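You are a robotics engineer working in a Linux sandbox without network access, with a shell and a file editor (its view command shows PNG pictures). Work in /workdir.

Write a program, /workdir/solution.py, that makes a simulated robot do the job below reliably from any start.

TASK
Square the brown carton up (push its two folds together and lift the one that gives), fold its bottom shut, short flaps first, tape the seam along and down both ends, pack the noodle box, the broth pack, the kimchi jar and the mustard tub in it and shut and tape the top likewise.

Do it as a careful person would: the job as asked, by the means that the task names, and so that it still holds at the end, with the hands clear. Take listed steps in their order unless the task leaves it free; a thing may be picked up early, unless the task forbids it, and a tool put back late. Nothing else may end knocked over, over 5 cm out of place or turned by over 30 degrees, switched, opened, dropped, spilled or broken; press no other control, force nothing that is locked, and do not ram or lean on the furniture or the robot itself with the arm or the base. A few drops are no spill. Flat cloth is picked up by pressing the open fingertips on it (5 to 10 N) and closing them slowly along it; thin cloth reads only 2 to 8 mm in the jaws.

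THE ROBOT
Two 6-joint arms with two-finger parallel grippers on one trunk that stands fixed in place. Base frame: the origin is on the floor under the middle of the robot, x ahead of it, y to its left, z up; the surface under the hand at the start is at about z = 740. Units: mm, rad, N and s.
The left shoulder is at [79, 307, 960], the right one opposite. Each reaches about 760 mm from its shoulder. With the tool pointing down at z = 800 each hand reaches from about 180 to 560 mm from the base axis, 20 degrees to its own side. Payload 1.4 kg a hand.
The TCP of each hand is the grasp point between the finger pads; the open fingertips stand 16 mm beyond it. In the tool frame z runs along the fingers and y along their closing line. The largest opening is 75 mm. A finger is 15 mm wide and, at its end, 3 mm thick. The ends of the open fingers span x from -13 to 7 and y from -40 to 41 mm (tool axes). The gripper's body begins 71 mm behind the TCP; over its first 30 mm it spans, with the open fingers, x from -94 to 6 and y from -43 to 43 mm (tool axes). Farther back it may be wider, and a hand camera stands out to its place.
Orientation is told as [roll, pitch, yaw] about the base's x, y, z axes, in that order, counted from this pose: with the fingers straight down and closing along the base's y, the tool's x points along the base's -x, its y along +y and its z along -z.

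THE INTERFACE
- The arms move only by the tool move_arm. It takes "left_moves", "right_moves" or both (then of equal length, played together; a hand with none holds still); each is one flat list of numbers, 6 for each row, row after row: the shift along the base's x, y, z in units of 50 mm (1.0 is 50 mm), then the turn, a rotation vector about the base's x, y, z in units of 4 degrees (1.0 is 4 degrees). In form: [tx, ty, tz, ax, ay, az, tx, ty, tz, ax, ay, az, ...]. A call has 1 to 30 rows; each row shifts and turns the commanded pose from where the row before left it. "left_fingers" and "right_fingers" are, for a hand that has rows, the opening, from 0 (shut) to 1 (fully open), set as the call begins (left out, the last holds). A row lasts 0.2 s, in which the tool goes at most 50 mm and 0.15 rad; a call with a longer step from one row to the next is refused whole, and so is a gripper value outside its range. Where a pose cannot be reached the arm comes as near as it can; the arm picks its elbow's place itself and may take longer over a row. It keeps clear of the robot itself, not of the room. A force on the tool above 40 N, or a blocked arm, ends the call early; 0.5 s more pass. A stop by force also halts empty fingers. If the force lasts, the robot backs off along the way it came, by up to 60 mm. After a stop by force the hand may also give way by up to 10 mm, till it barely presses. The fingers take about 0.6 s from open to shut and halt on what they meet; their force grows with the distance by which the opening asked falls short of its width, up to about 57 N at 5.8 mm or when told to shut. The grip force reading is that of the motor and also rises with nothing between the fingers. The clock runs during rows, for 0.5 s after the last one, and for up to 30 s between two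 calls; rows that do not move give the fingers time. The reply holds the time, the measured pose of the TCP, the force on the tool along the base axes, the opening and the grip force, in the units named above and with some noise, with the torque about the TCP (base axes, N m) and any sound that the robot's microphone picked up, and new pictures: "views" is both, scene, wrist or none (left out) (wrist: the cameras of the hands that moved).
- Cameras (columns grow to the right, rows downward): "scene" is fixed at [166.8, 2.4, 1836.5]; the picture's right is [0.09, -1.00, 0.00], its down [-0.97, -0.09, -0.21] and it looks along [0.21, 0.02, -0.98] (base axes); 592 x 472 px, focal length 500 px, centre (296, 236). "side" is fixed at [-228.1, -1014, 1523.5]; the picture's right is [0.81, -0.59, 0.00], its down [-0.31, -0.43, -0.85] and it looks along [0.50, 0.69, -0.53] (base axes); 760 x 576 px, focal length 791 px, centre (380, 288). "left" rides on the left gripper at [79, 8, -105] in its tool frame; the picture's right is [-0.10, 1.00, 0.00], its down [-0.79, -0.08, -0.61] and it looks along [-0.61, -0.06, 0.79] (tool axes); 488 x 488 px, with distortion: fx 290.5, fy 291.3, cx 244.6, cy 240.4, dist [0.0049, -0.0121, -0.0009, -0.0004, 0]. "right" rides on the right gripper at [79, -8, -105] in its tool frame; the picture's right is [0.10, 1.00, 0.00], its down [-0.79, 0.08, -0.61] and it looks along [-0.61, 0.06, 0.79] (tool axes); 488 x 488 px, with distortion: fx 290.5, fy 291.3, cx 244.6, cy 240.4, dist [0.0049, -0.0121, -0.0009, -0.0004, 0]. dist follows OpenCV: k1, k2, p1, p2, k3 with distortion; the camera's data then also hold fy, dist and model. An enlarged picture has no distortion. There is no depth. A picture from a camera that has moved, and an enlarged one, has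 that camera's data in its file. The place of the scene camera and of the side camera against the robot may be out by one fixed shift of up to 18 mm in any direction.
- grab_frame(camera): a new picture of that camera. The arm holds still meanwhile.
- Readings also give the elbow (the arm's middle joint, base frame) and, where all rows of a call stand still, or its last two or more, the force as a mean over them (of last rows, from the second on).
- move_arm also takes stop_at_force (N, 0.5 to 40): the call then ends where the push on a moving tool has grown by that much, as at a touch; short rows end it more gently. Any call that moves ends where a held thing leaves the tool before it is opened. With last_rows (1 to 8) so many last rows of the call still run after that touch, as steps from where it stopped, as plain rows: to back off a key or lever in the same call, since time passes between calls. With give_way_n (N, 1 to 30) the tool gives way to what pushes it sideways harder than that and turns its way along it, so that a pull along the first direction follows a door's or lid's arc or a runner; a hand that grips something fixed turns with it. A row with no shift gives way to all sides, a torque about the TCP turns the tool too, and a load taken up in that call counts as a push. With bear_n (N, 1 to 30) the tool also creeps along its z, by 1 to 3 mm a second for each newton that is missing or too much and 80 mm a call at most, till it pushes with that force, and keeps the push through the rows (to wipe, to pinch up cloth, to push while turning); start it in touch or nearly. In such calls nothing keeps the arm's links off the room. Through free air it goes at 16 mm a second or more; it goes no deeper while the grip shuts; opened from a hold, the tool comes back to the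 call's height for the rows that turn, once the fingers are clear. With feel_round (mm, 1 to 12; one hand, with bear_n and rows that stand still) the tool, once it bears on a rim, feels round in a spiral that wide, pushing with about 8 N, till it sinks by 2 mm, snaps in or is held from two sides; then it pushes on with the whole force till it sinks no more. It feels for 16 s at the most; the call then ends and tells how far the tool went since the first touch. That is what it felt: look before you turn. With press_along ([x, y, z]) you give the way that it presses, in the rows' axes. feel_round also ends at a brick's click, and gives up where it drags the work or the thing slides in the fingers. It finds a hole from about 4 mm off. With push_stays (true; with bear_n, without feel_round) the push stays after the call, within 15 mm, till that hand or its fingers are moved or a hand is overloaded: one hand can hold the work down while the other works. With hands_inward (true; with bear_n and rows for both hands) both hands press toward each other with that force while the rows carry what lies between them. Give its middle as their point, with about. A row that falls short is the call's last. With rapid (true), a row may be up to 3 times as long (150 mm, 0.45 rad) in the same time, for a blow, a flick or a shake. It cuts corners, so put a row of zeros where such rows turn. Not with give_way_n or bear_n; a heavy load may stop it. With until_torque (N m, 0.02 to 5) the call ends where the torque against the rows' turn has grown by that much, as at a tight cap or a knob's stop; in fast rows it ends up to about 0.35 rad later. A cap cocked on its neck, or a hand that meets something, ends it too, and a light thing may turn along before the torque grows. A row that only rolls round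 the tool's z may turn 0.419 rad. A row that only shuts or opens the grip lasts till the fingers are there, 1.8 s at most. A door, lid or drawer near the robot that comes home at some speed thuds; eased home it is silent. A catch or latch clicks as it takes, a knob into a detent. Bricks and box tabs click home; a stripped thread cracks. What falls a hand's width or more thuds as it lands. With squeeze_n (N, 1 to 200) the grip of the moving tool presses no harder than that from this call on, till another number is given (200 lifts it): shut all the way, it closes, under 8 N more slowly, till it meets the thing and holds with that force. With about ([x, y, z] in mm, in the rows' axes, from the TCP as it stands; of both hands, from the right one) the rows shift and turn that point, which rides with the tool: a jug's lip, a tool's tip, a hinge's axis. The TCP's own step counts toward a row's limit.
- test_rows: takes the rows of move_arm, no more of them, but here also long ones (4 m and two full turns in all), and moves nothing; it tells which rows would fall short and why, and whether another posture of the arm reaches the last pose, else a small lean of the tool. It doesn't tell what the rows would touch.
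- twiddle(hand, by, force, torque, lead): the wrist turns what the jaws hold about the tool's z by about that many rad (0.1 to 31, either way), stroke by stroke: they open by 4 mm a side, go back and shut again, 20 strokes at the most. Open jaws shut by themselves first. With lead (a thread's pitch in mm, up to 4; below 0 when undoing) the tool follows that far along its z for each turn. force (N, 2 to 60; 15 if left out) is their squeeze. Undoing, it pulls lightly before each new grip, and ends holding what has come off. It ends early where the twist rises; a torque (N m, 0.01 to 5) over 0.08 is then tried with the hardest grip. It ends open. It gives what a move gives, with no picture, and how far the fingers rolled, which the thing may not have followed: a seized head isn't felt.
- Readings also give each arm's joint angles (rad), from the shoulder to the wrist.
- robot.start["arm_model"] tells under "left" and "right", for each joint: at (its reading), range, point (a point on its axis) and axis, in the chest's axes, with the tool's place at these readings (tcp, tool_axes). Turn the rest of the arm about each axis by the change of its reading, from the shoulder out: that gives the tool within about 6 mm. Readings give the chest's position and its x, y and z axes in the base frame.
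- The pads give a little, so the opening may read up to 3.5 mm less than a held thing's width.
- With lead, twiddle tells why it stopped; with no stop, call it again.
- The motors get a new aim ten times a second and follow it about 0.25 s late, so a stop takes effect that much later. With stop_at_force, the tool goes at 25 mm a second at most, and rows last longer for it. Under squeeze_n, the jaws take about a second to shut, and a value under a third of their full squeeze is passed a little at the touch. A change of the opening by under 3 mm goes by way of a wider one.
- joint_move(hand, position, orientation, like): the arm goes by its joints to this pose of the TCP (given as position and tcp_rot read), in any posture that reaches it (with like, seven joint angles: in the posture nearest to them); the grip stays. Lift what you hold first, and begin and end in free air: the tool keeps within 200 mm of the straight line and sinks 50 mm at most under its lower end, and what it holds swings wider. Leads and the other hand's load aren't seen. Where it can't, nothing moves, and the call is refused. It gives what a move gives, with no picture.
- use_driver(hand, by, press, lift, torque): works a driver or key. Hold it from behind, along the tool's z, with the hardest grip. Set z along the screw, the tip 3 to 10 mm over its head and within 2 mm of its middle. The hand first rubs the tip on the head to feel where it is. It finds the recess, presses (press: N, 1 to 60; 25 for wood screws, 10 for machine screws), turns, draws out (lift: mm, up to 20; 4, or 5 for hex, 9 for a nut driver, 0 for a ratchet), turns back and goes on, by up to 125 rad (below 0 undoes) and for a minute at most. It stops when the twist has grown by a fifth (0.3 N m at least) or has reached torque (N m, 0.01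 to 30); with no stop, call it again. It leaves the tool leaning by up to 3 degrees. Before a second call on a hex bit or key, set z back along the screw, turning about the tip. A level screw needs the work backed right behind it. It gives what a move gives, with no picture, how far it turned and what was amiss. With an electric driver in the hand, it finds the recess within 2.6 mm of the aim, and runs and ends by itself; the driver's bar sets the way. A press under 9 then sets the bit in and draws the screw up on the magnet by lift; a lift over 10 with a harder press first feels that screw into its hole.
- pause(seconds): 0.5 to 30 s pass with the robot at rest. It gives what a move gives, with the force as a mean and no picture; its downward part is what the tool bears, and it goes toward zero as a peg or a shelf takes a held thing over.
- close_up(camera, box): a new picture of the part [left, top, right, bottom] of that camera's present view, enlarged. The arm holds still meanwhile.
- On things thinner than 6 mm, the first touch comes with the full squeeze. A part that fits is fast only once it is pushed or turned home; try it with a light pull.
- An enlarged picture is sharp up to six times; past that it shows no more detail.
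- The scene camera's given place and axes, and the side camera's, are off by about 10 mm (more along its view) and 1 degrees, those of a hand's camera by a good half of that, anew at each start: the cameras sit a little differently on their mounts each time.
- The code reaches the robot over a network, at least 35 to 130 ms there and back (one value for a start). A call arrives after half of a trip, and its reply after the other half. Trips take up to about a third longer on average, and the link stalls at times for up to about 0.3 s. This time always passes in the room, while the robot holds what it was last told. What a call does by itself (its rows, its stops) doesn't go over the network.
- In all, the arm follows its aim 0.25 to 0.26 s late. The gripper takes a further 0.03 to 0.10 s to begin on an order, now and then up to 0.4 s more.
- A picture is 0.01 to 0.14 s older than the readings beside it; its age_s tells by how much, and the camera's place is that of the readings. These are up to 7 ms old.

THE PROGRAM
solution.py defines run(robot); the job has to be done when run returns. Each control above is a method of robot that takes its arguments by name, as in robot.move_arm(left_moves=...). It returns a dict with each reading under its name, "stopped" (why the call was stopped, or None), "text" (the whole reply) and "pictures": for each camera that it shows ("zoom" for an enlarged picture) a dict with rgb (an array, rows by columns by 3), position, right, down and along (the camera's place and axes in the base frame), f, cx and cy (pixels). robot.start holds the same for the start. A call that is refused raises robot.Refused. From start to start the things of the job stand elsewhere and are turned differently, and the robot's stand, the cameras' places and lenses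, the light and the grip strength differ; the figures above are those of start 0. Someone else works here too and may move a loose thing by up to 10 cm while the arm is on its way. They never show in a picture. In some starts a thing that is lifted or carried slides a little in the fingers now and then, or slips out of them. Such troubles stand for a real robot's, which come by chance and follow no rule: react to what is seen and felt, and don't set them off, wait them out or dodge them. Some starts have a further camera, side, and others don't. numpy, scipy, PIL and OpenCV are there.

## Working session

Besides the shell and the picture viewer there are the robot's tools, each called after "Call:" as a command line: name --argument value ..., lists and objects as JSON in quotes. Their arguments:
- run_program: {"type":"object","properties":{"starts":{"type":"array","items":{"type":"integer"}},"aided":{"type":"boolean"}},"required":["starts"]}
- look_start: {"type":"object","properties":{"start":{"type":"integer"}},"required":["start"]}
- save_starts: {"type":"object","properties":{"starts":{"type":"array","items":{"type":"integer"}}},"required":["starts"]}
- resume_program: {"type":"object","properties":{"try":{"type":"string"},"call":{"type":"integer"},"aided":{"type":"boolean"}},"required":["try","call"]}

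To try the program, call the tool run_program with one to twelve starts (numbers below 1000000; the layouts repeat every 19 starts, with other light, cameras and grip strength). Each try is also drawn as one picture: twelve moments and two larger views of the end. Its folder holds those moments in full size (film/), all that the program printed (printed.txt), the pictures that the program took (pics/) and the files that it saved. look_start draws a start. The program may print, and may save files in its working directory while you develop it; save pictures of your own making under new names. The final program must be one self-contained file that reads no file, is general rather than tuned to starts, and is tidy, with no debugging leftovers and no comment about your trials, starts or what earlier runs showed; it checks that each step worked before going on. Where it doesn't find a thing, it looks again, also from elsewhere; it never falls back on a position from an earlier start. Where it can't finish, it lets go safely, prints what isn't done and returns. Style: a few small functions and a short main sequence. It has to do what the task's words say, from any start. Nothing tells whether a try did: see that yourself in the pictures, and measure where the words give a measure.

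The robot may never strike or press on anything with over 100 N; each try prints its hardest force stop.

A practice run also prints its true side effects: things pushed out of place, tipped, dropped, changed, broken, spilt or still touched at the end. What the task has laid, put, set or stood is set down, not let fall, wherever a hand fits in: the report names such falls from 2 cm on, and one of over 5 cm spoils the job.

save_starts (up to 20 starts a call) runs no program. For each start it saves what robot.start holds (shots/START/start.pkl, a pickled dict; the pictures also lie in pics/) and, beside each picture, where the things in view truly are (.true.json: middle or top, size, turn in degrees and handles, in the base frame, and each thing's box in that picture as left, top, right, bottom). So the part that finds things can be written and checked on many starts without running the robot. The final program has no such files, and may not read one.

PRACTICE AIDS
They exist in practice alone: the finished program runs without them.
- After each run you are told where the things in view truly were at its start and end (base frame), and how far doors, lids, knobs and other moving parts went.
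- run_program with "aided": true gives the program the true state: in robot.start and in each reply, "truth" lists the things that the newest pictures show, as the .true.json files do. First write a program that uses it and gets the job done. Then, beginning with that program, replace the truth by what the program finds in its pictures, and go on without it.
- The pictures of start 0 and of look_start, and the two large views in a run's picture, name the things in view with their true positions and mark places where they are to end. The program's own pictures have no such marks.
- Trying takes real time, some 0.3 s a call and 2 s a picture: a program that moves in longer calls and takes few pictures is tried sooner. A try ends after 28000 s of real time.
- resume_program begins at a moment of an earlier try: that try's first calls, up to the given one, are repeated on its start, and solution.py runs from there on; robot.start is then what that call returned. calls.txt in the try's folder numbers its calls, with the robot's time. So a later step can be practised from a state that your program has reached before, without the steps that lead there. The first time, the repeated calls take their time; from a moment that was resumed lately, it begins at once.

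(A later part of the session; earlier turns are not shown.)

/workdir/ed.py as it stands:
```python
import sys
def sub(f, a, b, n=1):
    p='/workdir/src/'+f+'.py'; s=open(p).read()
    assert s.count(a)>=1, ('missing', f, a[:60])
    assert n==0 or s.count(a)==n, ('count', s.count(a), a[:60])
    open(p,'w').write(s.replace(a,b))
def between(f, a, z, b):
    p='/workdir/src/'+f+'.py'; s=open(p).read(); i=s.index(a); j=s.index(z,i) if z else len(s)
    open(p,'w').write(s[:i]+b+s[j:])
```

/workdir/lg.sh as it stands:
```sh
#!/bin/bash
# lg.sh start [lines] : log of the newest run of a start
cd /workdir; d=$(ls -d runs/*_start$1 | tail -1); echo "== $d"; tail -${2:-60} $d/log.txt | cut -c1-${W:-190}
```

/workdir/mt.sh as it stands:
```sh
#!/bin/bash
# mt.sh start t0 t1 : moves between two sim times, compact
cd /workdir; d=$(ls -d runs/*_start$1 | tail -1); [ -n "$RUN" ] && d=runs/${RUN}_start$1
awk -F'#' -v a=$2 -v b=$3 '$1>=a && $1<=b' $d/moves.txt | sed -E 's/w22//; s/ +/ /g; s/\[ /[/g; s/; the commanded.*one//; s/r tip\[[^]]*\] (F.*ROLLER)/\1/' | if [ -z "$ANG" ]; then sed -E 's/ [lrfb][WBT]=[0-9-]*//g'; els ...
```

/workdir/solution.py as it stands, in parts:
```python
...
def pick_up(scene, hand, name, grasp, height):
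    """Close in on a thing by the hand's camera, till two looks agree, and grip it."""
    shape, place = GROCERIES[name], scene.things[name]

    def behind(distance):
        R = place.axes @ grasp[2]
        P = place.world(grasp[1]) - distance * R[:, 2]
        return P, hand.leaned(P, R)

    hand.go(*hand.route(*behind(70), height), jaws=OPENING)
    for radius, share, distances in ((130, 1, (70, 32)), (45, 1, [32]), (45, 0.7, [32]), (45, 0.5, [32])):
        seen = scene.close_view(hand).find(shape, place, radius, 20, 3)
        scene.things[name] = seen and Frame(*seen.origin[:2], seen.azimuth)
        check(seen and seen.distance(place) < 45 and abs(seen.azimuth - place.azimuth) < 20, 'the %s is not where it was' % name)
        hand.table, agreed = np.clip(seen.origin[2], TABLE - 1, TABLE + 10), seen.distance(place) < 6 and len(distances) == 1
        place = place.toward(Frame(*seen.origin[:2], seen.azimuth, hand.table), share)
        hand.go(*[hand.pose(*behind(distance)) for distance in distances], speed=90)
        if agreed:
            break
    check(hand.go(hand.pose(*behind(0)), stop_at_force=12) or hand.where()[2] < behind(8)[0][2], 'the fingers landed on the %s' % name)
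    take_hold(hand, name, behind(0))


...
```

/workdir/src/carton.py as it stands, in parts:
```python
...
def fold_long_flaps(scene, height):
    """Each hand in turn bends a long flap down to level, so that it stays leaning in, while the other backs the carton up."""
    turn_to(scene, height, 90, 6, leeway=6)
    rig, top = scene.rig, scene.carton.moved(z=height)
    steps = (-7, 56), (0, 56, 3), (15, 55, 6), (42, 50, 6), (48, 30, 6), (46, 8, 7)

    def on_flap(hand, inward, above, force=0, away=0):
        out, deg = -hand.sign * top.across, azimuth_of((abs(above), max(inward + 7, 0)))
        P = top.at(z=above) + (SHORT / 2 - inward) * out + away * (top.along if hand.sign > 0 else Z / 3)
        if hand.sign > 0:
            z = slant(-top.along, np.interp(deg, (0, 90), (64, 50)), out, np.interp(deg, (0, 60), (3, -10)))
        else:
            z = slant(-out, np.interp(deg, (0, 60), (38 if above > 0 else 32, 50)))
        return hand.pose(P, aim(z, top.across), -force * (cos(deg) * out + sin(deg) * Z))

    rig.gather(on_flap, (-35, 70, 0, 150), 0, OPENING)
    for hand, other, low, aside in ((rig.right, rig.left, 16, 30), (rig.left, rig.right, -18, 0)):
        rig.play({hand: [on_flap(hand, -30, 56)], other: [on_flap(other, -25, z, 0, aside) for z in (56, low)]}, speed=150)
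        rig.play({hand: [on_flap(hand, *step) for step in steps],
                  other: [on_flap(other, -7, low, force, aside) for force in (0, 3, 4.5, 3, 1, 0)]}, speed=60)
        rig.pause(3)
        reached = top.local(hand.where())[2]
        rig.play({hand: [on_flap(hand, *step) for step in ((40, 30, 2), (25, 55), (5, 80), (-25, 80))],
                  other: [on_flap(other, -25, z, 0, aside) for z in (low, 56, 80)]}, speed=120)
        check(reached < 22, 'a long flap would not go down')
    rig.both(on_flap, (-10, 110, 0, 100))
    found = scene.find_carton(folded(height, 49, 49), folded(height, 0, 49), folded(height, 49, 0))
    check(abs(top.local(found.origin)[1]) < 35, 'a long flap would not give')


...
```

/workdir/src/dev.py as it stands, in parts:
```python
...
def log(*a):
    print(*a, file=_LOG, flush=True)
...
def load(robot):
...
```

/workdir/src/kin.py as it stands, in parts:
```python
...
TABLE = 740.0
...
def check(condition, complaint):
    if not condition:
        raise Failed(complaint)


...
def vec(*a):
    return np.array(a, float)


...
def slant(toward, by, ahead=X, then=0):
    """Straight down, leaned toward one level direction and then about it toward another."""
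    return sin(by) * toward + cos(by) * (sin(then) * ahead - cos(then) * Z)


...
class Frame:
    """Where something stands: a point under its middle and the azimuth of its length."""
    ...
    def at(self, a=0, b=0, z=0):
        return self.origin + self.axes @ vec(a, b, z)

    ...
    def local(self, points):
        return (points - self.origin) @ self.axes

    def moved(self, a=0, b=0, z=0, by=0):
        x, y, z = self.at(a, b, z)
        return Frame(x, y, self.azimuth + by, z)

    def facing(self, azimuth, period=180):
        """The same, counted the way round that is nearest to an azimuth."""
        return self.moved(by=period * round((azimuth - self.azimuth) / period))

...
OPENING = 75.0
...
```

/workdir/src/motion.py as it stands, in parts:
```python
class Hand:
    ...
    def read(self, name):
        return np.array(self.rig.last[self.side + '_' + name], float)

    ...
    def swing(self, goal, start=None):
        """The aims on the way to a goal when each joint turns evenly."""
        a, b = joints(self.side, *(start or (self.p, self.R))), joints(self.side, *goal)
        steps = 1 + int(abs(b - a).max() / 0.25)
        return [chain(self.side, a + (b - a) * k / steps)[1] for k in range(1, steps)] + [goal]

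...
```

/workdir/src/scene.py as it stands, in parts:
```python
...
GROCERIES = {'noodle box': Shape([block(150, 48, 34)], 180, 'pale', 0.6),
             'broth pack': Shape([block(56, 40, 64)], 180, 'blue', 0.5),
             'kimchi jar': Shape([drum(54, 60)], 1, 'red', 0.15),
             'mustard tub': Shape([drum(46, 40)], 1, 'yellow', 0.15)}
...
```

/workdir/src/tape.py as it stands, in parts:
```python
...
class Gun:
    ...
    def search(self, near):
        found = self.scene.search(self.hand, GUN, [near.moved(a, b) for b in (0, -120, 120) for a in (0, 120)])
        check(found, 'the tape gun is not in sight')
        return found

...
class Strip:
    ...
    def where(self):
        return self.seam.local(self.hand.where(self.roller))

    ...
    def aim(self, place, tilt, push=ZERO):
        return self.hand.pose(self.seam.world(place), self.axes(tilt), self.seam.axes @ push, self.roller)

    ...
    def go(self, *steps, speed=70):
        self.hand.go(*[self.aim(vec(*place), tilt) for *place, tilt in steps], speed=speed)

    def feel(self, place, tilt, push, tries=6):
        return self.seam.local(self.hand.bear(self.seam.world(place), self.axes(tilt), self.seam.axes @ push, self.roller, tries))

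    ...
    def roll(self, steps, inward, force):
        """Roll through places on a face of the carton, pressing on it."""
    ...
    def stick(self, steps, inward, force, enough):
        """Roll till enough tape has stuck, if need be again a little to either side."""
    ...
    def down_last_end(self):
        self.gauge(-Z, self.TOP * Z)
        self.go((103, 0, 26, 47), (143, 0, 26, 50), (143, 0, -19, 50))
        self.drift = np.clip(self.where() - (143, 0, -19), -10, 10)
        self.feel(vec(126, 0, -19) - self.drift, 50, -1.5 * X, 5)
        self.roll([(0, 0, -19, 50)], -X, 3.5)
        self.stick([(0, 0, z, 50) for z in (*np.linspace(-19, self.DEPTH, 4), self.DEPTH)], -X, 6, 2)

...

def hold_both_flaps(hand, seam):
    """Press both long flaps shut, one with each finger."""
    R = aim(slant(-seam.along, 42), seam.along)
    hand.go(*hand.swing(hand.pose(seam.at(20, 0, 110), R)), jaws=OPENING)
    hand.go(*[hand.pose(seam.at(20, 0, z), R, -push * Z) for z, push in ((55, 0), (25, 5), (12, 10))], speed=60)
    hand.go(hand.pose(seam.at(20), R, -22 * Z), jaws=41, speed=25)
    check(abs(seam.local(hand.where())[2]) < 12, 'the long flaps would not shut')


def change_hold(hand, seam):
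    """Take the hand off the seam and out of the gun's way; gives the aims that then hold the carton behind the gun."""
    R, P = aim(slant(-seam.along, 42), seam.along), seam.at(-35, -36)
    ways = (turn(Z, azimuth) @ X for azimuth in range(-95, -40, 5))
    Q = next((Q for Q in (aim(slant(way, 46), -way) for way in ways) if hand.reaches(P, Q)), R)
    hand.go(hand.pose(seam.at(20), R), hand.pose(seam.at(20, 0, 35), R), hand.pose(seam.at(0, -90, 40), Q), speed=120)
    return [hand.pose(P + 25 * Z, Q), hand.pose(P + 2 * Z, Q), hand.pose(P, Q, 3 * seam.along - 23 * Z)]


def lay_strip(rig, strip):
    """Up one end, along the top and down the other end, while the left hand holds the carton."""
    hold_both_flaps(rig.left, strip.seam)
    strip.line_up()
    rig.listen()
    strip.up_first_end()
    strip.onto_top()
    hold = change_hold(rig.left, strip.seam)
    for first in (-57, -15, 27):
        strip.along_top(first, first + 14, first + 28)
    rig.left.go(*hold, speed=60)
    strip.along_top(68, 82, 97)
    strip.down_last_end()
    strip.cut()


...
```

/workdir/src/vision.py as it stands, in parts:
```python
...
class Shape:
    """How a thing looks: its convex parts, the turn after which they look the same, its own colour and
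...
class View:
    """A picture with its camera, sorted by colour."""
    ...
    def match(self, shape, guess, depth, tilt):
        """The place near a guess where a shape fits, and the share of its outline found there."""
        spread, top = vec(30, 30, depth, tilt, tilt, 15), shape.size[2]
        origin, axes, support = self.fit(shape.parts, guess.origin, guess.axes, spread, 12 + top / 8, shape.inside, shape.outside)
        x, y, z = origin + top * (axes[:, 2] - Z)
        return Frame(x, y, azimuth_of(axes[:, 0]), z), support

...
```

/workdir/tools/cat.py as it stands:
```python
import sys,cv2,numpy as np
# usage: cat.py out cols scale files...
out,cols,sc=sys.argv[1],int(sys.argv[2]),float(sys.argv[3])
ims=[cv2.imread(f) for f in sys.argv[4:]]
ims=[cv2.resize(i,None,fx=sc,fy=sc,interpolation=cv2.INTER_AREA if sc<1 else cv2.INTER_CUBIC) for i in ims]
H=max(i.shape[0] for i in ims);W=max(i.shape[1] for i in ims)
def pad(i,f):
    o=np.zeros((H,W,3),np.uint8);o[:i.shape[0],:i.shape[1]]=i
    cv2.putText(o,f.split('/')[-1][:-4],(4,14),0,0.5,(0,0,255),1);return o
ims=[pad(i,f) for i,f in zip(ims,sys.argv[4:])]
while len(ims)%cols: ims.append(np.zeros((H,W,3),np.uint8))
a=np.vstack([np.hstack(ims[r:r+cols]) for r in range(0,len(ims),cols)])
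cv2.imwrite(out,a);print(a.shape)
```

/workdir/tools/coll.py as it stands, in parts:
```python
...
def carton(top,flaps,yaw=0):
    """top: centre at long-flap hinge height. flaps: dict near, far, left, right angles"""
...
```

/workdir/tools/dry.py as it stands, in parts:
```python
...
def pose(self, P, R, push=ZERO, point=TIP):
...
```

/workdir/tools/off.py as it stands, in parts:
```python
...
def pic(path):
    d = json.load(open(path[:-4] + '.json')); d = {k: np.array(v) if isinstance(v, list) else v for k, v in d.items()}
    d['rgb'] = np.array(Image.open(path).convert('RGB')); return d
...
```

```bash
cd /workdir && for d in runs/073_start*; do grep -A4 -E " fold_long_flaps l .*w0 \| r" $d/moves.txt | grep -E "^ *[0-9]+#[0-9]+ g " > /dev/null; awk -v n=${d##*t} '/ g [rl] tip/ && /F\[/ {print n, $0}' $d/moves.txt | grep -E "(f|b)(B|T)=(6|7|8|9|10)[0-9]" | grep -E "\| [lr] tip" | grep -E "w0.*w7|w7.*w0" | sed -E 's/ +/ /g; s/\| [lr] tip.*w[0-9]+ /| /; s/[lr]W=[0-9]* //g' | cut -c1-130; done
```

```text
44 908#402 g r tip[ 390 -101 863] F[-0 0 6] w75 | BOX[ 416 -116 797 100] lT=92 rT=91 fT=6 bT=89
44 918#406 g l tip[446 -93 859] F[-2 1 5] w0 | BOX[ 421 -115 797 100] lT=92 rT=91 fT=84 bT=50
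45 897#408 g l tip[ 445 -169 866] F[0 2 9] w0 | BOX[ 485 -162 797 95] lT=97 rT=96 fT=86 bT=51
47 271#106 g r tip[ 375 -164 941] F[1 0 8] w75 | BOX[ 400 -170 871 92] lB=97 rB=92 fB=71
47 282#110 g l tip[ 428 -168 937] F[2 0 8] w0 | BOX[ 393 -166 871 92] lB=97 rB=92 fB=39 bB=86
47 1022#444 g r tip[ 376 -171 871] F[1 2 7] w74 | BOX[ 475 -160 797 97] lT=92 rT=92 fT=-4 bT=67
47 1033#448 g l tip[ 429 -166 864] F[0 1 7] w0 | BOX[ 471 -157 797 98] lT=92 rT=92 fT=83 bT=36
48 963#422 g l tip[ 457 -161 859] F[-1 0 5] w0 | BOX[ 426 -170 797 93] lT=92 rT=94 fT=88 bT=51
49 272#114 g r tip[ 362 -159 938] F[1 1 8] w75 | BOX[ 392 -158 871 97] lB=101 rB=100 fB=91
49 282#118 g l tip[ 423 -155 937] F[0 2 8] w0 | BOX[ 386 -156 871 95] lB=97 rB=94 fB=51 bB=88 fT=4
49 817#373 g l tip[ 427 -163 865] F[ 3 -2 7] w0 | BOX[ 395 -162 797 88] lT=97 rT=92 fT=86 bT=51
50 240#100 g r tip[ 387 -158 937] F[-0 0 8] w75 | BOX[ 418 -158 871 99] lB=100 rB=99 fB=91
50 251#104 g l tip[ 450 -152 939] F[-1 2 9] w0 | BOX[ 411 -156 871 97] lB=98 rB=96 fB=51 bB=87 fT=4
51 244#98 g r tip[ 374 -148 938] F[0 1 7] w75 | BOX[ 398 -152 871 95] lB=96 rB=97 fB=80 bB=3 fT=3
51 254#102 g l tip[ 432 -144 934] F[ 0 -2 6] w0 | BOX[ 398 -152 871 94] lB=96 rB=97 fB=44 bB=83 fT=5
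52 226#98 g r tip[ 364 -149 940] F[ 0 -1 8] w75 | BOX[ 397 -150 871 97] lB=101 rB=101 fB=87 bB=-5
52 237#102 g l tip[ 427 -151 944] F[ 0 4 12] w0 | BOX[ 386 -150 871 95] lB=98 rB=97 fB=50 bB=87 fT=4
52 865#398 g r tip[ 372 -175 866] F[ 0 -0 7] w75 | BOX[ 402 -177 797 90] lT=97 rT=96 bT=87
57 328#129 g r tip[ 374 -163 940] F[-1 1 9] w75 | BOX[ 400 -162 871 94] lB=102 rB=102 fB=91
```

```bash
cd /workdir && W=150 ./lg.sh 50 200 | grep -v find_carton | tail -32; W=150 ./lg.sh 51 40 | grep -v find_carton | tail -26; ls runs/073_start50/*.jpg | tail -8 | xargs -n1 basename | tr '\n' ' '; ls runs/073_start51/*.jpg | tail -14 | xargs -n1 basename | tr '\n' ' '
```

```text
842#389 plan_move broth pack -> ((4.00,[ 0  0 37],R),F(404,72,740|50)) 
852#391   wrist broth pa F(701,48,743|-36) true ([664.0, 64.0, 772.0], -131.0, 0)
852#391 pick_up l broth pack (4.00,[ 0  0 37],R) 875 FAILED Failed the broth pack is not where it was
852#391 pack broth pack FAILED Failed the broth pack is not where it was
862#397 back_off  -> None 
862#398 plan_move broth pack -> ((4.00,[ 0  0 37],R),F(404,72,740|49)) 
862#398 plan_move broth pack -> ((4.00,[ 0  0 37],R),F(404,72,740|49)) 
872#400   wrist broth pa F(699,50,745|-35) true ([664.0, 64.0, 772.0], -131.0, 0)
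872#400 pick_up l broth pack (4.00,[ 0  0 37],R) 875 FAILED Failed the broth pack is not where it was
872#400 pack broth pack FAILED Failed the broth pack is not where it was
882#406 back_off  -> None 
882#407 plan_move broth pack -> ((4.00,[ 0  0 37],R),F(404,72,740|50)) 
882#407 plan_move broth pack -> ((4.00,[ 0  0 37],R),F(404,72,740|50)) 
891#409   wrist broth pa F(700,48,743|-36) true ([664.0, 64.0, 772.0], -131.0, 0)
891#409 pick_up l broth pack (4.00,[ 0  0 37],R) 875 FAILED Failed the broth pack is not where it was
891#409 pack broth pack FAILED Failed the broth pack is not where it was
902#415 back_off  -> None 
902#416 plan_move broth pack -> ((4.00,[ 0  0 37],R),F(404,72,740|50)) 
902#416 plan_move broth pack -> ((4.00,[ 0  0 37],R),F(404,72,740|50)) 
910#418   wrist broth pa F(699,51,745|-36) true ([664.0, 64.0, 772.0], -131.0, 0)
910#418 pick_up l broth pack (4.00,[ 0  0 37],R) 875 FAILED Failed the broth pack is not where it was
910#418 pack broth pack FAILED Failed the broth pack is not where it was
921#424 back_off  -> None 
Traceback (most recent call last):
  File "solution.py", line 1818, in run
    driver(scene, *[globals().get(getattr(s, '__name__', ''), s) for s in step])
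    ~~~~~~^^^^^^^^^^^^^^^^^^^^^^^^^^^^^^^^^^^^^^^^^^^^^^^^^^^^^^^^^^^^^^^^^^^^^^
  File "solution.py", line 1614, in persist
    raise Failed('it failed %d times' % TRIES)
<run_path>.Failed: it failed 6 times

real time 1285
793#359 plan_move kimchi jar -> ((5.00,[ 0  0 31],R),F(392,36,740|0)) 
802#361   wrist kimchi j None true ([398.0, -27.0, 770.0], -27.0, 0)
802#361 pick_up l kimchi jar (5.00,[ 0  0 31],R) 875 FAILED Failed the kimchi jar is not where it was
802#361 pack kimchi jar FAILED Failed the kimchi jar is not where it was
814#367 back_off  -> None 
814#368 plan_move kimchi jar -> ((5.00,[ 0  0 31],R),F(392,36,740|0)) 
814#368 plan_move kimchi jar -> ((5.00,[ 0  0 31],R),F(392,36,740|0)) 
823#370   wrist kimchi j None true ([398.0, -27.0, 770.0], -27.0, 0)
823#370 pick_up l kimchi jar (5.00,[ 0  0 31],R) 875 FAILED Failed the kimchi jar is not where it was
823#370 pack kimchi jar FAILED Failed the kimchi jar is not where it was
835#376 back_off  -> None 
835#377 plan_move kimchi jar -> ((5.00,[ 0  0 31],R),F(392,36,740|0)) 
835#377 plan_move kimchi jar -> ((5.00,[ 0  0 31],R),F(392,36,740|0)) 
844#379   wrist kimchi j None true ([398.0, -27.0, 770.0], -27.0, 0)
844#379 pick_up l kimchi jar (5.00,[ 0  0 31],R) 875 FAILED Failed the kimchi jar is not where it was
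844#379 pack kimchi jar FAILED Failed the kimchi jar is not where it was
856#385 back_off  -> None 
Traceback (most recent call last):
  File "solution.py", line 1818, in run
    driver(scene, *[globals().get(getattr(s, '__name__', ''), s) for s in step])
    ~~~~~~^^^^^^^^^^^^^^^^^^^^^^^^^^^^^^^^^^^^^^^^^^^^^^^^^^^^^^^^^^^^^^^^^^^^^^
  File "solution.py", line 1614, in persist
    raise Failed('it failed %d times' % TRIES)
<run_path>.Failed: it failed 6 times

real time 1153
s47_box.jpg s48_bro.jpg s49_box.jpg s50_bro.jpg s51_box.jpg s52_bro.jpg s53_box.jpg s54_fail.jpg s41_kim.jpg s42_kim.jpg s43_box.jpg s44_kim.jpg s45_box.jpg s46_kim.jpg s47_box.jpg s48_kim.jpg s49_box.jpg s50_kim.jpg s51_box.jpg s52_kim.jpg s53_box.jpg s54_fail.jpg 
```

```bash
cd /workdir && cat pv.sh; ./pv.sh 2 0.8 50:s52_bro* 50:s53_box* 51:s52_kim* 51:s53_box*
```

```text
#!/bin/bash
# pv.sh cols scale start:glob ... : montage of saved pictures of the newest runs
cd /workdir; c=$1; s=$2; shift 2; f=""; for a in "$@"; do d=$(ls -d runs/*_start${a%%:*} | tail -1); f="$f $(ls $d/${a#*:})"; done; python3 tools/cat.py view/a.png $c $s $f
(1172, 1420, 3)
```

View /workdir/view/a.png

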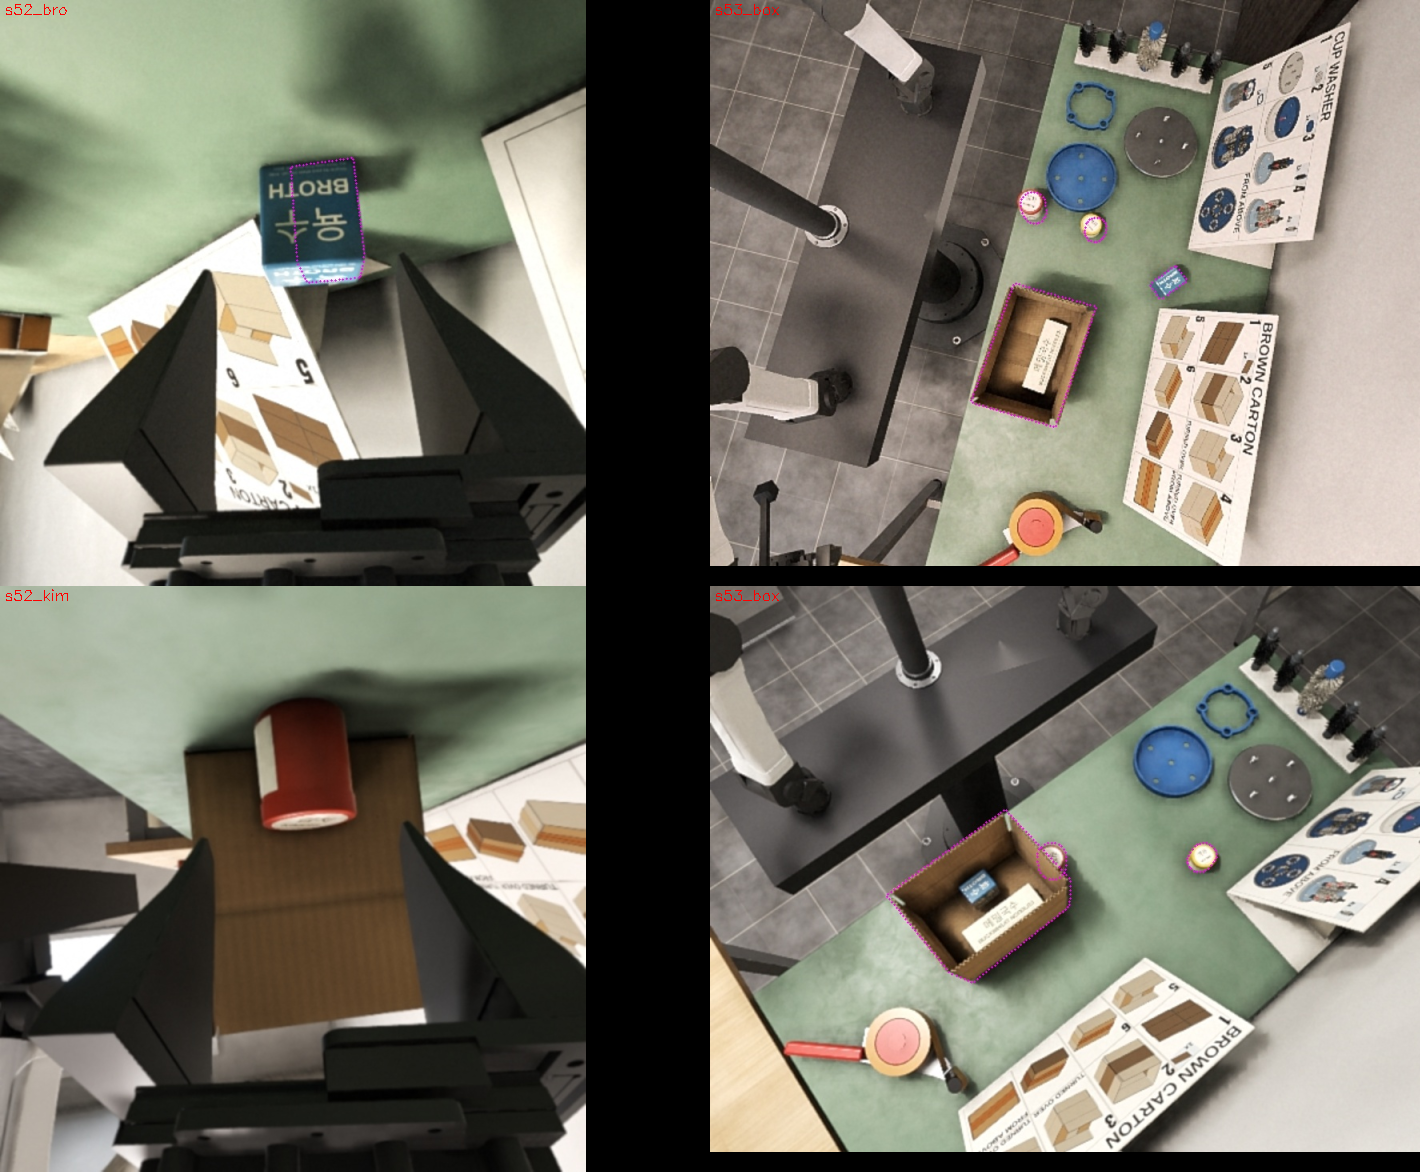

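```bash
cd /workdir && ls runs/073_start51/pics | head -12 | tr '\n' ' '; echo; grep "  wrist" runs/073_start51/log.txt | head -5; grep -c "  wrist" runs/07[013]_*/log.txt | tr '\n' ' '; head -c 600 runs/073_start51/calls.txt; W=150 ./lg.sh 48 300 | head -12;  W=150 ./lg.sh 52 300 | head -12
```

```text
000_left.json 000_left.png 000_right.json 000_right.png 000_scene.json 000_scene.png 000_side.json 000_side.png 002_scene.json 002_scene.png 006_scene.json 006_scene.png 
 21#10   wrist red tape F(348,-484,732|-2) true ([347.0, -489.0, 769.0], -4.0, 0)
 30#14   wrist broth pa F(422,92,740|-11) true ([420.0, 87.0, 772.0], 168.0, 0)
 32#16   wrist broth pa F(422,92,740|-11) true ([420.0, 87.0, 772.0], 168.0, 0)
 67#29   wrist kimchi j F(582,57,740|0) true ([580.0, 58.0, 770.0], 4.0, 0)
 68#31   wrist kimchi j F(581,52,738|0) true ([580.0, 58.0, 770.0], 4.0, 0)
runs/070_start21/log.txt:24 runs/070_start25/log.txt:13 runs/070_start26/log.txt:38 runs/070_start28/log.txt:11 runs/070_start29/log.txt:20 runs/070_start31/log.txt:29 runs/070_start32/log.txt:17 runs/070_start33/log.txt:18 runs/070_start34/log.txt:43 runs/070_start35/log.txt:16 runs/070_start38/log.txt:24 runs/070_start39/log.txt:19 runs/071_start21/log.txt:37 runs/071_start25/log.txt:29 runs/071_start28/log.txt:47 runs/071_start29/log.txt:35 runs/071_start31/log.txt:7 runs/071_start32/log.txt:47 runs/071_start33/log.txt:32 runs/071_start34/log.txt:42 runs/071_start35/log.txt:41 runs/071_start38/log.txt:32 runs/071_start39/log.txt:80 runs/071_start43/log.txt:50 runs/073_start44/log.txt:33 runs/073_start45/log.txt:51 runs/073_start46/log.txt:3 runs/073_start47/log.txt:43 runs/073_start48/log.txt:41 runs/073_start49/log.txt:33 runs/073_start50/log.txt:23 runs/073_start51/log.txt:28 runs/073_start52/log.txt:53 runs/073_start57/log.txt:16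 1 3.4 s move_arm
2 3.5 s grab_frame
3 9.7 s move_arm
4 10.7 s move_arm
5 10.8 s grab_frame
6 11.8 s move_arm
7 17.8 s move_arm
8 17.9 s grab_frame
9 21.2 s move_arm
10 21.3 s grab_frame
11 22.6 s move_arm
12 23.7 s pause
13 30.4 s move_arm
14 30.5 s grab_frame
15 32.1 s move_arm
16 32.1 s grab_frame
17 33.1 s move_arm
18 35.0 s move_arm
19 37.6 s move_arm
20 40.8 s move_arm
21 43.2 s move_arm
22 45.6 s move_arm
23 47.2 s move_arm
24 48.4 s move_arm
25 49.4 s move_arm
26 52.6 s move_arm
27 52.7 s grab_frame
28 66.6 s move_arm
29 66.7 s grab_frame
30 68.2 s move_arm
31 68.3 s grab_frame
32 69.4 == runs/073_start48
tips [-23 -22  -0]0.65 [-12 -14  -0]0.64
 13#6 place_camera  -> None [  9  26 -18]
 20#8 find_limits  -> None F(628,-271,740|-2)F(247,-258,740|-2)
 23#10   wrist red tape F(359,-546,741|5) true ([357.0, -535.0, 769.0], 5.0, 0)
 25#11 survey  -> None F(400,-170,740|90)nooF(399,89,740|0)[395.0, 88.0, 757.0] broF(619,63,740|-37)[619.0, 63.0, 772.0] kimF(410,-1,740|-0)[408.0, -4
 26#12 ======== SAVED step 1
 26#12 plan_move noodle box -> ((0.00,[ 0  0 15],R),F(404,120,740|0)) 
 34#14   wrist noodle b F(428,98,738|1) true ([440.0, 94.0, 757.0], 0.0, 0)
 36#16   wrist noodle b F(488,105,738|0) true ([488.0, 100.0, 757.0], 0.0, 0)
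 36#16 pick_up l noodle box (0.00,[ 0  0 15],R) 875 FAILED Failed the noodle box is not where it was
 51#26 back_off  -> None 
== runs/073_start52
tips [-2 21 -0]0.61 [-6  6  0]0.62
 13#6 place_camera  -> None [-5 -5 -9]
 19#8 find_limits  -> None F(625,-183,740|0)F(245,-183,740|0)
 22#10   wrist red tape F(447,-472,744|4) true ([443.0, -465.0, 769.0], 5.0, 0)
 24#11 survey  -> None F(400,-170,740|90)nooF(380,181,740|-1)[388.0, 186.0, 757.0] broF(358,103,740|-43)[364.0, 107.0, 772.0] kimF(529,180,740|0)[534.
 25#12 ======== SAVED step 1
 25#12 plan_move broth pack -> ((0.00,[ 0  0 45],R),F(464,252,740|2)) 
 32#14   wrist broth pa F(369,95,745|-42) true ([364.0, 107.0, 772.0], -45.0, 0)
 33#16   wrist broth pa F(431,103,742|-41) true ([425.0, 113.0, 772.0], -43.0, 0)
 33#16 pick_up l broth pack (0.00,[ 0  0 45],R) 875 FAILED Failed the broth pack is not where it was
 47#26 back_off  -> None 
```

```bash
cd /workdir && python3 - <<'EOF'
exec(open('/workdir/ed.py').read())
between('vision', '    def find(self, shape', None, '''    def isolated(self, shape):
        """The shape as told from any background by the convex patches of its own colour."""
        own = cv2.morphologyEx(cv2.morphologyEx(self.masks[shape.colour], cv2.MORPH_OPEN, np.ones((2, 2))), cv2.MORPH_CLOSE, np.ones((7, 7)))
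        for contour in cv2.findContours(own.astype(np.uint8), cv2.RETR_EXTERNAL, cv2.CHAIN_APPROX_SIMPLE)[0]:
            cv2.fillConvexPoly(own, cv2.convexHull(contour), 1)
        self.masks['patch'], self.masks['no patch'] = own, (1 - own) * self.masks['light']
        return Shape(shape.parts, shape.period, shape.colour, shape.share, 'patch', 'no patch')

    def best_match(self, shape, near, radius, depth, tilt):
        guesses = self.guesses(shape, near.origin, radius)
        guesses += [(guess.moved(by=near.azimuth - guess.azimuth), score) for guess, score in guesses[:1] if shape.period > 1]
        matches = [(*self.match(shape, guess, depth, tilt), score) for guess, score in guesses]
        return max(matches, key=lambda m: m[1] * m[2], default=(None, 0, 0))[:2]

    def find(self, shape, near, radius, depth=1, tilt=0.01):
        """Where a shape stands, or None; depth and tilt: how far the table may seem out of place."""
        frame, support = self.best_match(shape, near, radius, depth, tilt)
        return frame.facing(near.azimuth, shape.period) if support > 0.3 else None
''')
EOF
cat > tools/wrist.py <<'EOF'
# wrist fits: plain against isolated
exec(open('/workdir/tools/off.py').read())
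import multiprocessing
jobs = []
for run in sorted(glob.glob('/workdir/runs/07[0-9]_*')):
    for l in open(run + '/log.txt'):
        m = re.match(r' *\d+#(\d+)   wrist (noo|bro|kim|mus).* (F\(.*?\)|None) true \(\[(.*?)\], (.*?), (.*?)\)', l)
        if m:
            f = glob.glob(run + '/pics/%03d_[lr]*.png' % int(m[1]))
            if f and float(m[6]) < 10: jobs.append((f[0], m[2], vec(*map(float, m[4].split(','))), float(m[5])))
def one(job):
    f, n, c, yaw = job; shape = next(s for k, s in GROCERIES.items() if k[:3] == n); v = View(pic(f))
    near = Frame(c[0] + 6, c[1] - 5, yaw + 3)
    r = [v.best_match(s, near, 130, 20, 3) for s in (shape, v.isolated(shape))]
    return f, n, [(None if a is None else (*(a.origin[:2] - c[:2]), a.origin[2] - TABLE, a.facing(yaw, shape.period).azimuth - yaw), s) for a, s in r]
if __name__ == '__main__':
    print(len(jobs))
    with multiprocessing.Pool(2) as p: out = p.map(one, jobs)
    pickle.dump(out, open('/tmp/wrist.pkl', 'wb'))
EOF
time python3 tools/wrist.py && python3 - <<'EOF'
import pickle, numpy as np
np.set_printoptions(precision=1, suppress=True, linewidth=200)
out = pickle.load(open('/tmp/wrist.pkl','rb'))
for n in ('noo','bro','kim','mus'):
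    R = [(f,r) for f,k,r in out if k==n]
    s1 = np.array([r[0][1] for f,r in R]); s2 = np.array([r[1][1] for f,r in R])
    good = [(np.array(r[1][0])-r[0][0]) for f,r in R if r[0][1]>0.65 and r[1][0] is not None]
    print(n, len(R), 'sup1', np.round(np.percentile(s1,(3,10,50)),2).tolist(), 'sup2', np.round(np.percentile(s2,(3,10,50)),2).tolist(), 'diff med', np.median(good,0), 'p90', np.percentile(np.abs(good),90,axis=0))
    for f,r in R:
        if r[0][1]<0.55: print('   ', f[14:-4].replace('/pics',''), *['%s %.2f' % (None if a is None else np.round(a).astype(int), s) for a,s in r])
EOF
```

```text
26
real	0m2.016s
user	0m3.260s
sys	0m0.188s
Traceback (most recent call last):
  File "<stdin>", line 8, in <module>
IndexError: index -1 is out of bounds for axis 0 with size 0
```

```bash
cd /workdir && ls runs/073_start51/pics | grep png | tr '\n' ' '; echo; grep "  wrist" runs/073_start51/log.txt | cut -d' ' -f1-6 | tr '\n' ';'
```

```text
000_left.png 000_right.png 000_scene.png 000_side.png 002_scene.png 006_scene.png 010_scene.png 012_right.png 018_left.png 020_left.png 034_scene.png 037_left.png 039_left.png 054_scene.png 064_scene.png 097_scene.png 110_scene.png 120_scene.png 135_scene.png 145_scene.png 147_right.png 149_right.png 151_right.png 161_right.png 163_right.png 165_right.png 246_scene.png 256_scene.png 264_scene.png 272_scene.png 283_scene.png 286_left.png 288_left.png 300_scene.png 302_right.png 304_right.png 317_scene.png 320_left.png 322_left.png 334_scene.png 336_right.png 338_right.png 350_scene.png 353_left.png 355_left.png 367_scene.png 370_right.png 372_right.png 383_scene.png 385_left.png 392_scene.png 394_left.png 401_scene.png 403_left.png 410_scene.png 412_left.png 419_scene.png 421_left.png 428_scene.png 429_scene.png 
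 21#10   wrist red; 30#14   wrist broth; 32#16   wrist broth; 67#29   wrist kimchi; 68#31   wrist kimchi;296#118   wrist red tape;297#120   wrist red tape;299#122   wrist red tape;317#131   wrist red tape;319#133   wrist red tape;321#135   wrist red tape;543#249   wrist noodle b;544#251   wrist noodle b;572#264   wrist noodle b;573#266   wrist noodle b;617#281   wrist broth pa;618#283   wrist broth pa;648#296   wrist broth pa;650#298   wrist broth pa;694#312   wrist kimchi j;696#314   wrist kimchi j;726#328   wrist kimchi j;728#330   wrist kimchi j;760#343   wrist kimchi j;781#352   wrist kimchi j;802#361   wrist kimchi j;823#370   wrist kimchi j;844#379   wrist kimchi j;
```

```bash
cd /workdir && python3 - <<'EOF'
s = open('tools/wrist.py').read()
a = s.index("    for l in open(run"); b = s.index("def one")
s = s[:a] + '''    pics = [p for p in sorted(glob.glob(run + '/pics/*.png'), key=lambda p: int(os.path.basename(p).split('_')[0])) if re.search('left|right', p) and '/000_' not in p]
    for f, l in zip(pics, [l for l in open(run + '/log.txt') if '   wrist ' in l]):
        m = re.match(r' *\\d+#(\\d+)   wrist (noo|bro|kim|mus).* (F\\(.*?\\)|None) true \\(\\[(.*?)\\], (.*?), (.*?)\\)', l)
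        if m and float(m[6]) < 10: jobs.append((f, m[2], vec(*map(float, m[4].split(','))), float(m[5])))
''' + s[b:] + '''    np.set_printoptions(precision=1, suppress=True, linewidth=200)
    for n in ('noo','bro','kim','mus'):
        R = [(f,r) for f,k,r in out if k==n]
        s1 = np.array([r[0][1] for f,r in R]); s2 = np.array([r[1][1] for f,r in R])
        good = [(np.array(r[1][0])-r[0][0]) for f,r in R if r[0][1]>0.65 and r[1][0] is not None]
        print(n, len(R), 'sup1', np.round(np.percentile(s1,(3,10,50)),2).tolist(), 'sup2', np.round(np.percentile(s2,(3,10,50)),2).tolist(), 'diff med', np.median(good,0), 'p90', np.percentile(np.abs(good),90,axis=0))
        for f,r in R:
            if r[0][1]<0.5: print('   ', f[14:-4].replace('/pics',''), *['%s %.2f' % (None if a is None else np.round(a).astype(int), s) for a,s in r])
'''
open('tools/wrist.py','w').write(s)
EOF
time python3 tools/wrist.py
```

```text
575
noo 140 sup1 [0.91, 1.03, 1.24] sup2 [0.39, 0.64, 1.03] diff med [0.1 0.3 1.1 0.1] p90 [1.7 2.  3.3 0.3]
bro 162 sup1 [0.6, 0.77, 1.02] sup2 [0.75, 0.86, 1.0] diff med [ 0.6 -0.2 -1.5  0. ] p90 [2.1 2.2 4.8 1.4]
    071_start38/375_right [-6 18  2 -3] 0.48 [-11  18  -7   3] 0.88
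    071_start38/377_right [-5 19 -2 -4] 0.45 [-10  18  -6   4] 0.83
kim 167 sup1 [0.6, 0.85, 1.17] sup2 [0.59, 0.63, 0.71] diff med [ 2.7  0.7 -7.1  0.1] p90 [15.7  4.1 18.6  0.6]
    073_start51/385_left [51 -4 -6  0] 0.23 [ 9 -5 -9  0] 0.99
    073_start51/394_left [33 28  1  0] 0.21 [ 8 -6 -9  0] 0.96
    073_start51/403_left [51 -6 -7  0] 0.25 [ 8 -5 -8  0] 0.97
    073_start51/412_left [52 -6  0  0] 0.23 [ 9 -5 -9  0] 0.97
    073_start51/421_left [-34  13   1   0] 0.24 [ 9 -4 -9  0] 1.00
mus 106 sup1 [0.88, 0.94, 1.05] sup2 [0.58, 0.66, 0.9] diff med [ 1.5  0.6 -3.6  0. ] p90 [14.2  4.5 16.3  0.6]
    071_start39/731_left [ -4 -11  -1   0] 0.44 [-4 -1  4  0] 0.51
real	0m43.309s
user	1m20.947s
sys	0m2.948s
```

```bash
cd /workdir && python3 - <<'EOF'
import pickle, numpy as np
out = pickle.load(open('/tmp/wrist.pkl','rb'))
for f,k,r in out:
    if 0.5<=r[0][1]<0.72 or ('start50' in f and k=='bro'): print(k, f[14:-4].replace('/pics',''), *['%s %.2f' % (None if a is None else np.round(a).astype(int), s) for a,s in r])
EOF
```

```text
noo 070_start35/276_left [3 4 2 0] 0.58 [ 6  2 -2 -2] 0.68
noo 071_start21/349_right [ 1  1 15 -2] 0.61 [ 17 -10  18  -2] 0.92
bro 071_start25/301_right [-7  4  2 -3] 0.60 [-4  3 -4 -9] 1.02
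bro 071_start25/303_right [-4  1  1 -4] 0.64 [-2  1 -2 -5] 0.86
bro 071_start32/042_left [1 7 1 2] 0.69 [ 1  7 -4  2] 1.08
kim 071_start35/040_left [-4  5  8  0] 0.63 [-1  5  3  0] 0.62
kim 071_start38/418_right [-2 16  4  0] 0.63 [-3 17 -1  0] 0.78
kim 071_start38/420_right [-2 17  5  0] 0.60 [-12  21  -9   0] 0.80
mus 071_start39/729_left [-3 -4  2  0] 0.64 [-1 -1  5  0] 0.45
bro 073_start44/336_right [-12  -5   1  -1] 0.62 [-9 -6 -7 -4] 0.89
bro 073_start44/338_right [-11  -6  -4  -3] 0.67 [-11  -6  -8  -4] 0.91
bro 073_start50/410_left [ 39  -9   7 -83] 0.66 [12 -4 17  0] 0.83
bro 073_start50/419_left [ 37  -9   8 -85] 0.68 [13 -4 17  1] 0.82
bro 073_start50/428_left [ 40 -12   4 -86] 0.58 [12 -4 17  1] 0.81
bro 073_start50/437_left [ 39 -11   6 -86] 0.60 [12 -4 17  1] 0.80
bro 073_start50/446_left [ 39 -12   6 -85] 0.59 [12 -5 17  1] 0.79
bro 073_start50/455_left [ 39  -9   6 -84] 0.64 [13 -4 16  1] 0.83
bro 073_start51/020_left [-3 -1  1  1] 0.70 [-4 -1 -1  1] 1.05
bro 073_start57/076_left [ 5 -7 -2  3] 0.70 [ 6 -8 -3  3] 1.00
bro 073_start57/078_left [ 4 -8 -2  2] 0.69 [ 5 -9 -5  2] 0.88
```

```bash
cd /workdir && python3 - <<'EOF'
exec(open('/workdir/ed.py').read())
between('vision', '    def best_match(self', None, '''    def best_match(self, shape, near, radius, depth, tilt):
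        guesses = self.guesses(shape, near.origin, radius)
        guesses += [(guess.moved(by=near.azimuth - guess.azimuth), score) for guess, score in guesses[:1] if shape.period > 1]
        matches = [(*self.match(shape, guess, depth, tilt), score) for guess, score in guesses]
        return max(matches, key=lambda m: m[1] * m[2], default=(None, 0, 0))[:2]

    def find(self, shape, near, radius, depth=1, tilt=0.01, doubt=0):
        """Where a shape stands, or None; depth and tilt: how far the table may seem out of place.
        If less than a share doubt of its outline is found against the table, it is also looked for by its own colour."""
        matches = [self.best_match(shape, near, radius, depth, tilt)]
        if matches[0][1] < doubt:
            matches.append(self.best_match(self.isolated(shape), near, radius, depth, tilt))
        frame, support = max(matches, key=lambda m: m[1])
        return frame.facing(near.azimuth, shape.period) if support > 0.3 else None
''')
sub('goods', "find(shape, place, radius, 20, 3)", "find(shape, place, radius, 20, 3, doubt=0.75 if shape.colour == 'blue' else 0.5)")
# tape: last end higher again, press by measured surplus
sub('tape', """(143, 0, -19, 50))
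        self.drift = np.clip(self.where() - (143, 0, -19), -10, 10)
        self.feel(vec(126, 0, -19) - self.drift, 50, -1.5 * X, 5)
        self.roll([(0, 0, -19, 50)], -X, 3.5)
        self.stick([(0, 0, z, 50) for z in (*np.linspace(-19, self.DEPTH, 4), self.DEPTH)], -X, 6, 2)""",
"""(143, 0, -12, 50))
        self.drift = np.clip(self.where() - (143, 0, -12), -10, 10)
        self.feel(vec(126, 0, -12) - self.drift, 50, -1.5 * X, 5)
        self.roll([(0, 0, -13, 50)], -X, 3.5)
        self.stick([(0, 0, z, 50) for z in (*np.linspace(-13, self.DEPTH, 4), self.DEPTH)], -X, 6, 2)""")
between('tape', 'def hold_both_flaps(', '    R, P = aim(slant(-seam.along, 42)', '''def hold_both_flaps(hand, seam):
    """Press both long flaps shut, one with each finger; gives the push that must be aimed for to hold the carton."""
    R = aim(slant(-seam.along, 42), seam.along)
    hand.go(*hand.swing(hand.pose(seam.at(20, 0, 110), R)), jaws=OPENING)
    hand.go(*[hand.pose(seam.at(20, 0, z), R, -push * Z) for z, push in ((55, 0), (25, 5), (12, 10))], speed=60)
    push = -(22 - np.clip(hand.read('force')[2] - 13, 0, 14)) * Z
    hand.go(hand.pose(seam.at(20), R, push), jaws=41, speed=25)
    check(-12 < seam.local(hand.where())[2] < 16, 'the long flaps would not shut')
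    return push


def change_hold(hand, seam, push):
    """Take the hand off the seam and out of the gun's way; gives the aims that then hold the carton behind the gun."""
''')
sub('tape', "3 * seam.along - 23 * Z)]", "3 * seam.along + push)]")
sub('tape', "    hold_both_flaps(rig.left, strip.seam)\n", "    push = hold_both_flaps(rig.left, strip.seam)\n")
sub('tape', "change_hold(rig.left, strip.seam)", "change_hold(rig.left, strip.seam, push)")
sub('carton', "(48, 30, 6), (46, 8, 7)", "(48, 30, 6), (46, 8, 7), (45, -3, 8)")
sub('carton', "for force in (0, 3, 4.5, 3, 1, 0)]", "for force in (0, 3, 4.5, 3, 1, 0, 0)]")
sub('carton', "check(reached < 22,", "check(reached < 17,")
EOF
W=190 ./lg.sh 57 46 | cut -c1-170; RUN=073 ANG=1 W=190 ./mt.sh 57 545 640 | grep -v -E "_traced|look"
```

```text
== runs/073_start57
502#226 stick ((0,0,-19.00,50),(0,0,-28.67,50),(0,0,-38.33,50),(0,0,-48.00,50)) [-1 -0 -0] 6 2 -> None F(393,-176,927|144)
502#226 down_last_end  -> None F(393,-176,927|144) roller[ 7 17  3] at[123  -0 -48]
532#239 put_down  -> None F(382,-634,748|36) w59.8
536#241 find_carton (,,,) -> F(404,-169,740|146) h190 misfit 1.7 rW=88 lB=97 rB=96 fB=90
536#241 is_shut  -> True 
536#241 tape 187.00 6 -> None 
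538#242 ======== SAVED step 6
538#242 is_shut  -> True 
555#248 swivel 187.00 F(400,-170,740|89) 6 -> None 
560#250 find_carton  -> F(396,-165,740|89) h190 misfit 2.1 rW=88 rB=95 fB=90 bB=90
577#256 lay_down  -> None 
581#258 find_carton (,,,) (,,,) -> F(357,-193,740|125) h157 misfit 1.9 7.2 rW=88
602#267 stand_up 115.50 -> None 
607#269 find_carton (,,,) (,,,) -> F(405,-226,740|131) h157 misfit 8.2 3.1 rW=88
628#278 stand_up 115.50 -> None 
634#280 find_carton (,,,) (,,,) -> F(458,-268,740|136) h157 misfit 8.2 3.4 fT=3
655#289 stand_up 115.50 -> None 
660#291 find_carton (,,,) (,,,) -> F(507,-291,740|140) h157 misfit 6.0 2.7 fT=4
682#300 stand_up 115.50 -> None 
687#302 find_carton (,,,) (,,,) -> F(519,-301,740|149) h157 misfit 7.8 3.6 lW=88 fT=4
699#305 stand_up 115.50 FAILED Failed stopped in row 3 (left hand): the force on the tool passed its limit at 40 N (the readings are from after the stop); the commanded p
712#312 back_off  -> None 
712#313 find_carton (,,,) (,,,) -> F(509,-301,740|149) h157 misfit 5.5 3.5 lW=92 fT=4
734#322 stand_up 115.50 -> None 
739#324 find_carton (,,,) (,,,) -> F(517,-303,740|145) h157 misfit 6.7 3.2 fT=4
761#333 stand_up 115.50 -> None 
766#335 find_carton (,,,) (,,,) -> F(517,-325,740|136) h157 misfit 6.1 3.2 fT=4
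789#344 stand_up 115.50 -> None 
794#346 find_carton (,,,) (,,,) -> F(518,-339,740|141) h157 misfit 5.5 3.2 lW=92 fT=4
816#355 stand_up 115.50 -> None 
822#357 find_carton (,,,) (,,,) -> F(518,-356,740|134) h157 misfit 5.7 3.1 lW=92 fT=4
845#366 stand_up 115.50 -> None 
850#368 find_carton (,,,) (,,,) -> F(518,-364,740|133) h157 misfit 5.8 3.0 lW=92 fT=4
873#377 stand_up 115.50 -> None 
878#379 find_carton (,,,) (,,,) -> F(518,-364,740|132) h157 misfit 5.8 3.0 lW=92 fT=4
901#388 stand_up 115.50 -> None 
906#390 find_carton (,,,) (,,,) -> F(518,-368,740|134) h157 misfit 5.9 3.0 lW=92 fT=4
Traceback (most recent call last):
  File "solution.py", line 1818, in run
    driver(scene, *[globals().get(getattr(s, '__name__', ''), s) for s in step])
    ~~~~~~^^^^^^^^^^^^^^^^^^^^^^^^^^^^^^^^^^^^^^^^^^^^^^^^^^^^^^^^^^^^^^^^^^^^^^
  File "solution.py", line 1285, in turn_over
    raise Failed('the carton would not turn over')
<run_path>.Failed: the carton would not turn over

real time 1233
545#244 squeeze l tip[288 -91 903] F[0 -0 1] w0 | r tip[521 -248 902] F[-0 -0 0] w0 
547#245 squeeze l tip[311 -105 903] F[-4 3 0] w0 | r tip[498 -234 903] F[3 -2 -1] w0 BOX[401 -171 872 146] rW=88 lW=88 lB=97 rB=96
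552#246 squeeze l tip[407 -57 902] F[-0 7 -1] w0 | r tip[393 -280 902] F[0 -6 -1] w0 BOX[398 -167 872 87] rW=88 lW=88 lB=97 rB=95
554#247 squeeze l tip[406 -29 901] F[1 -0 -0] w0 | r tip[392 -311 902] F[-2 0 1] w0 BOX[397 -168 871 87] rW=88 lW=88 lB=97 rB=95
555#248 swivel l tip[403 -10 1017] F[-2 -0 -0] w0 | r tip[397 -331 1017] F[-2 0 -1] w0 
565#251 lay_down l tip[365 -2 991] F[-2 1 0] w0 | r tip[355 -326 989] F[0 1 0] w0 BOX[397 -168 871 87] rW=88 lW=88 lB=97 rB=95
566#252 squeeze l tip[365 -24 876] F[-0 0 0] w0 | r tip[358 -304 874] F[-0 -0 1] w0 
568#253 squeeze l tip[363 -49 876] F[-0 7 -1] w0 | r tip[358 -278 875] F[-2 -6 -1] w0 BOX[398 -166 872 87] rW=88 lW=88 lB=97 rB=95
573#254 squeeze l tip[424 -87 867] F[-3 1 -0] w0 | r tip[414 -236 893] F[-2 -0 11] w0 BOX[384 -171 818 126] rW=88 lW=88 lB=96 rB=94
575#255 squeeze l tip[422 -44 854] F[1 -1 0] w0 | r tip[411 -271 892] F[-0 1 13] w0 
577#256 lay_down l tip[422 -5 992] F[1 -1 -1] w0 | r tip[433 -361 954] F[-1 1 -0] w0 
590#260 stand_up l tip[262 -183 930] F[-0 1 2] w75 
591#261 stand_up l tip[296 -232 915] F[-1 2 8] w75 BOX[412 -208 900 131] lW=88 lB=96 rB=94 lT=-3 fT=15 bT=5
593#262 stand_up l tip[329 -162 941] F[1 -1 -0] w0 BOX[436 -196 895 128] lW=88 lB=96 rB=94
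596#263 stand_up l tip[366 -137 986] F[-0 3 -0] w0 BOX[438 -198 818 128] rW=88 lW=88 lB=96 rB=94
598#264 stand_up l tip[472 -138 901] F[1 -2 0] w0 
600#265 grip l tip[473 -138 901] F[-1 1 -1] w38 BOX[430 -201 818 132] rW=88 lW=88 lB=96 rB=94
601#266 shift l tip[468 -88 947] F[3 -2 0] w38 
602#267 stand_up l tip[468 -89 962] F[-2 1 -2] w38 
616#271 stand_up l tip[313 -230 930] F[-1 0 3] w75 
618#272 stand_up l tip[348 -277 915] F[-3 3 8] w75 BOX[456 -242 900 137] lW=88 lB=96 rB=94 lT=-5 fT=16 bT=5
620#273 stand_up l tip[378 -195 939] F[0 -2 -0] w0 BOX[480 -229 895 134] lW=88 lB=96 rB=94 fT=3
622#274 stand_up l tip[367 -138 985] F[-1 1 -1] w0 BOX[482 -230 818 134] rW=88 lW=88 lB=96 rB=94 fT=3
625#275 stand_up l tip[473 -143 906] F[-0 1 2] w0 BOX[489 -236 818 133] rW=88 lW=88 lB=96 rB=94 fT=3
626#276 grip l tip[474 -142 904] F[-1 1 2] w38 BOX[479 -239 818 138] rW=88 lW=88 lB=95 rB=94 fT=3
628#277 shift l tip[468 -88 947] F[2 -2 -0] w38 
628#278 stand_up l tip[468 -88 962] F[2 -1 0] w38 
```

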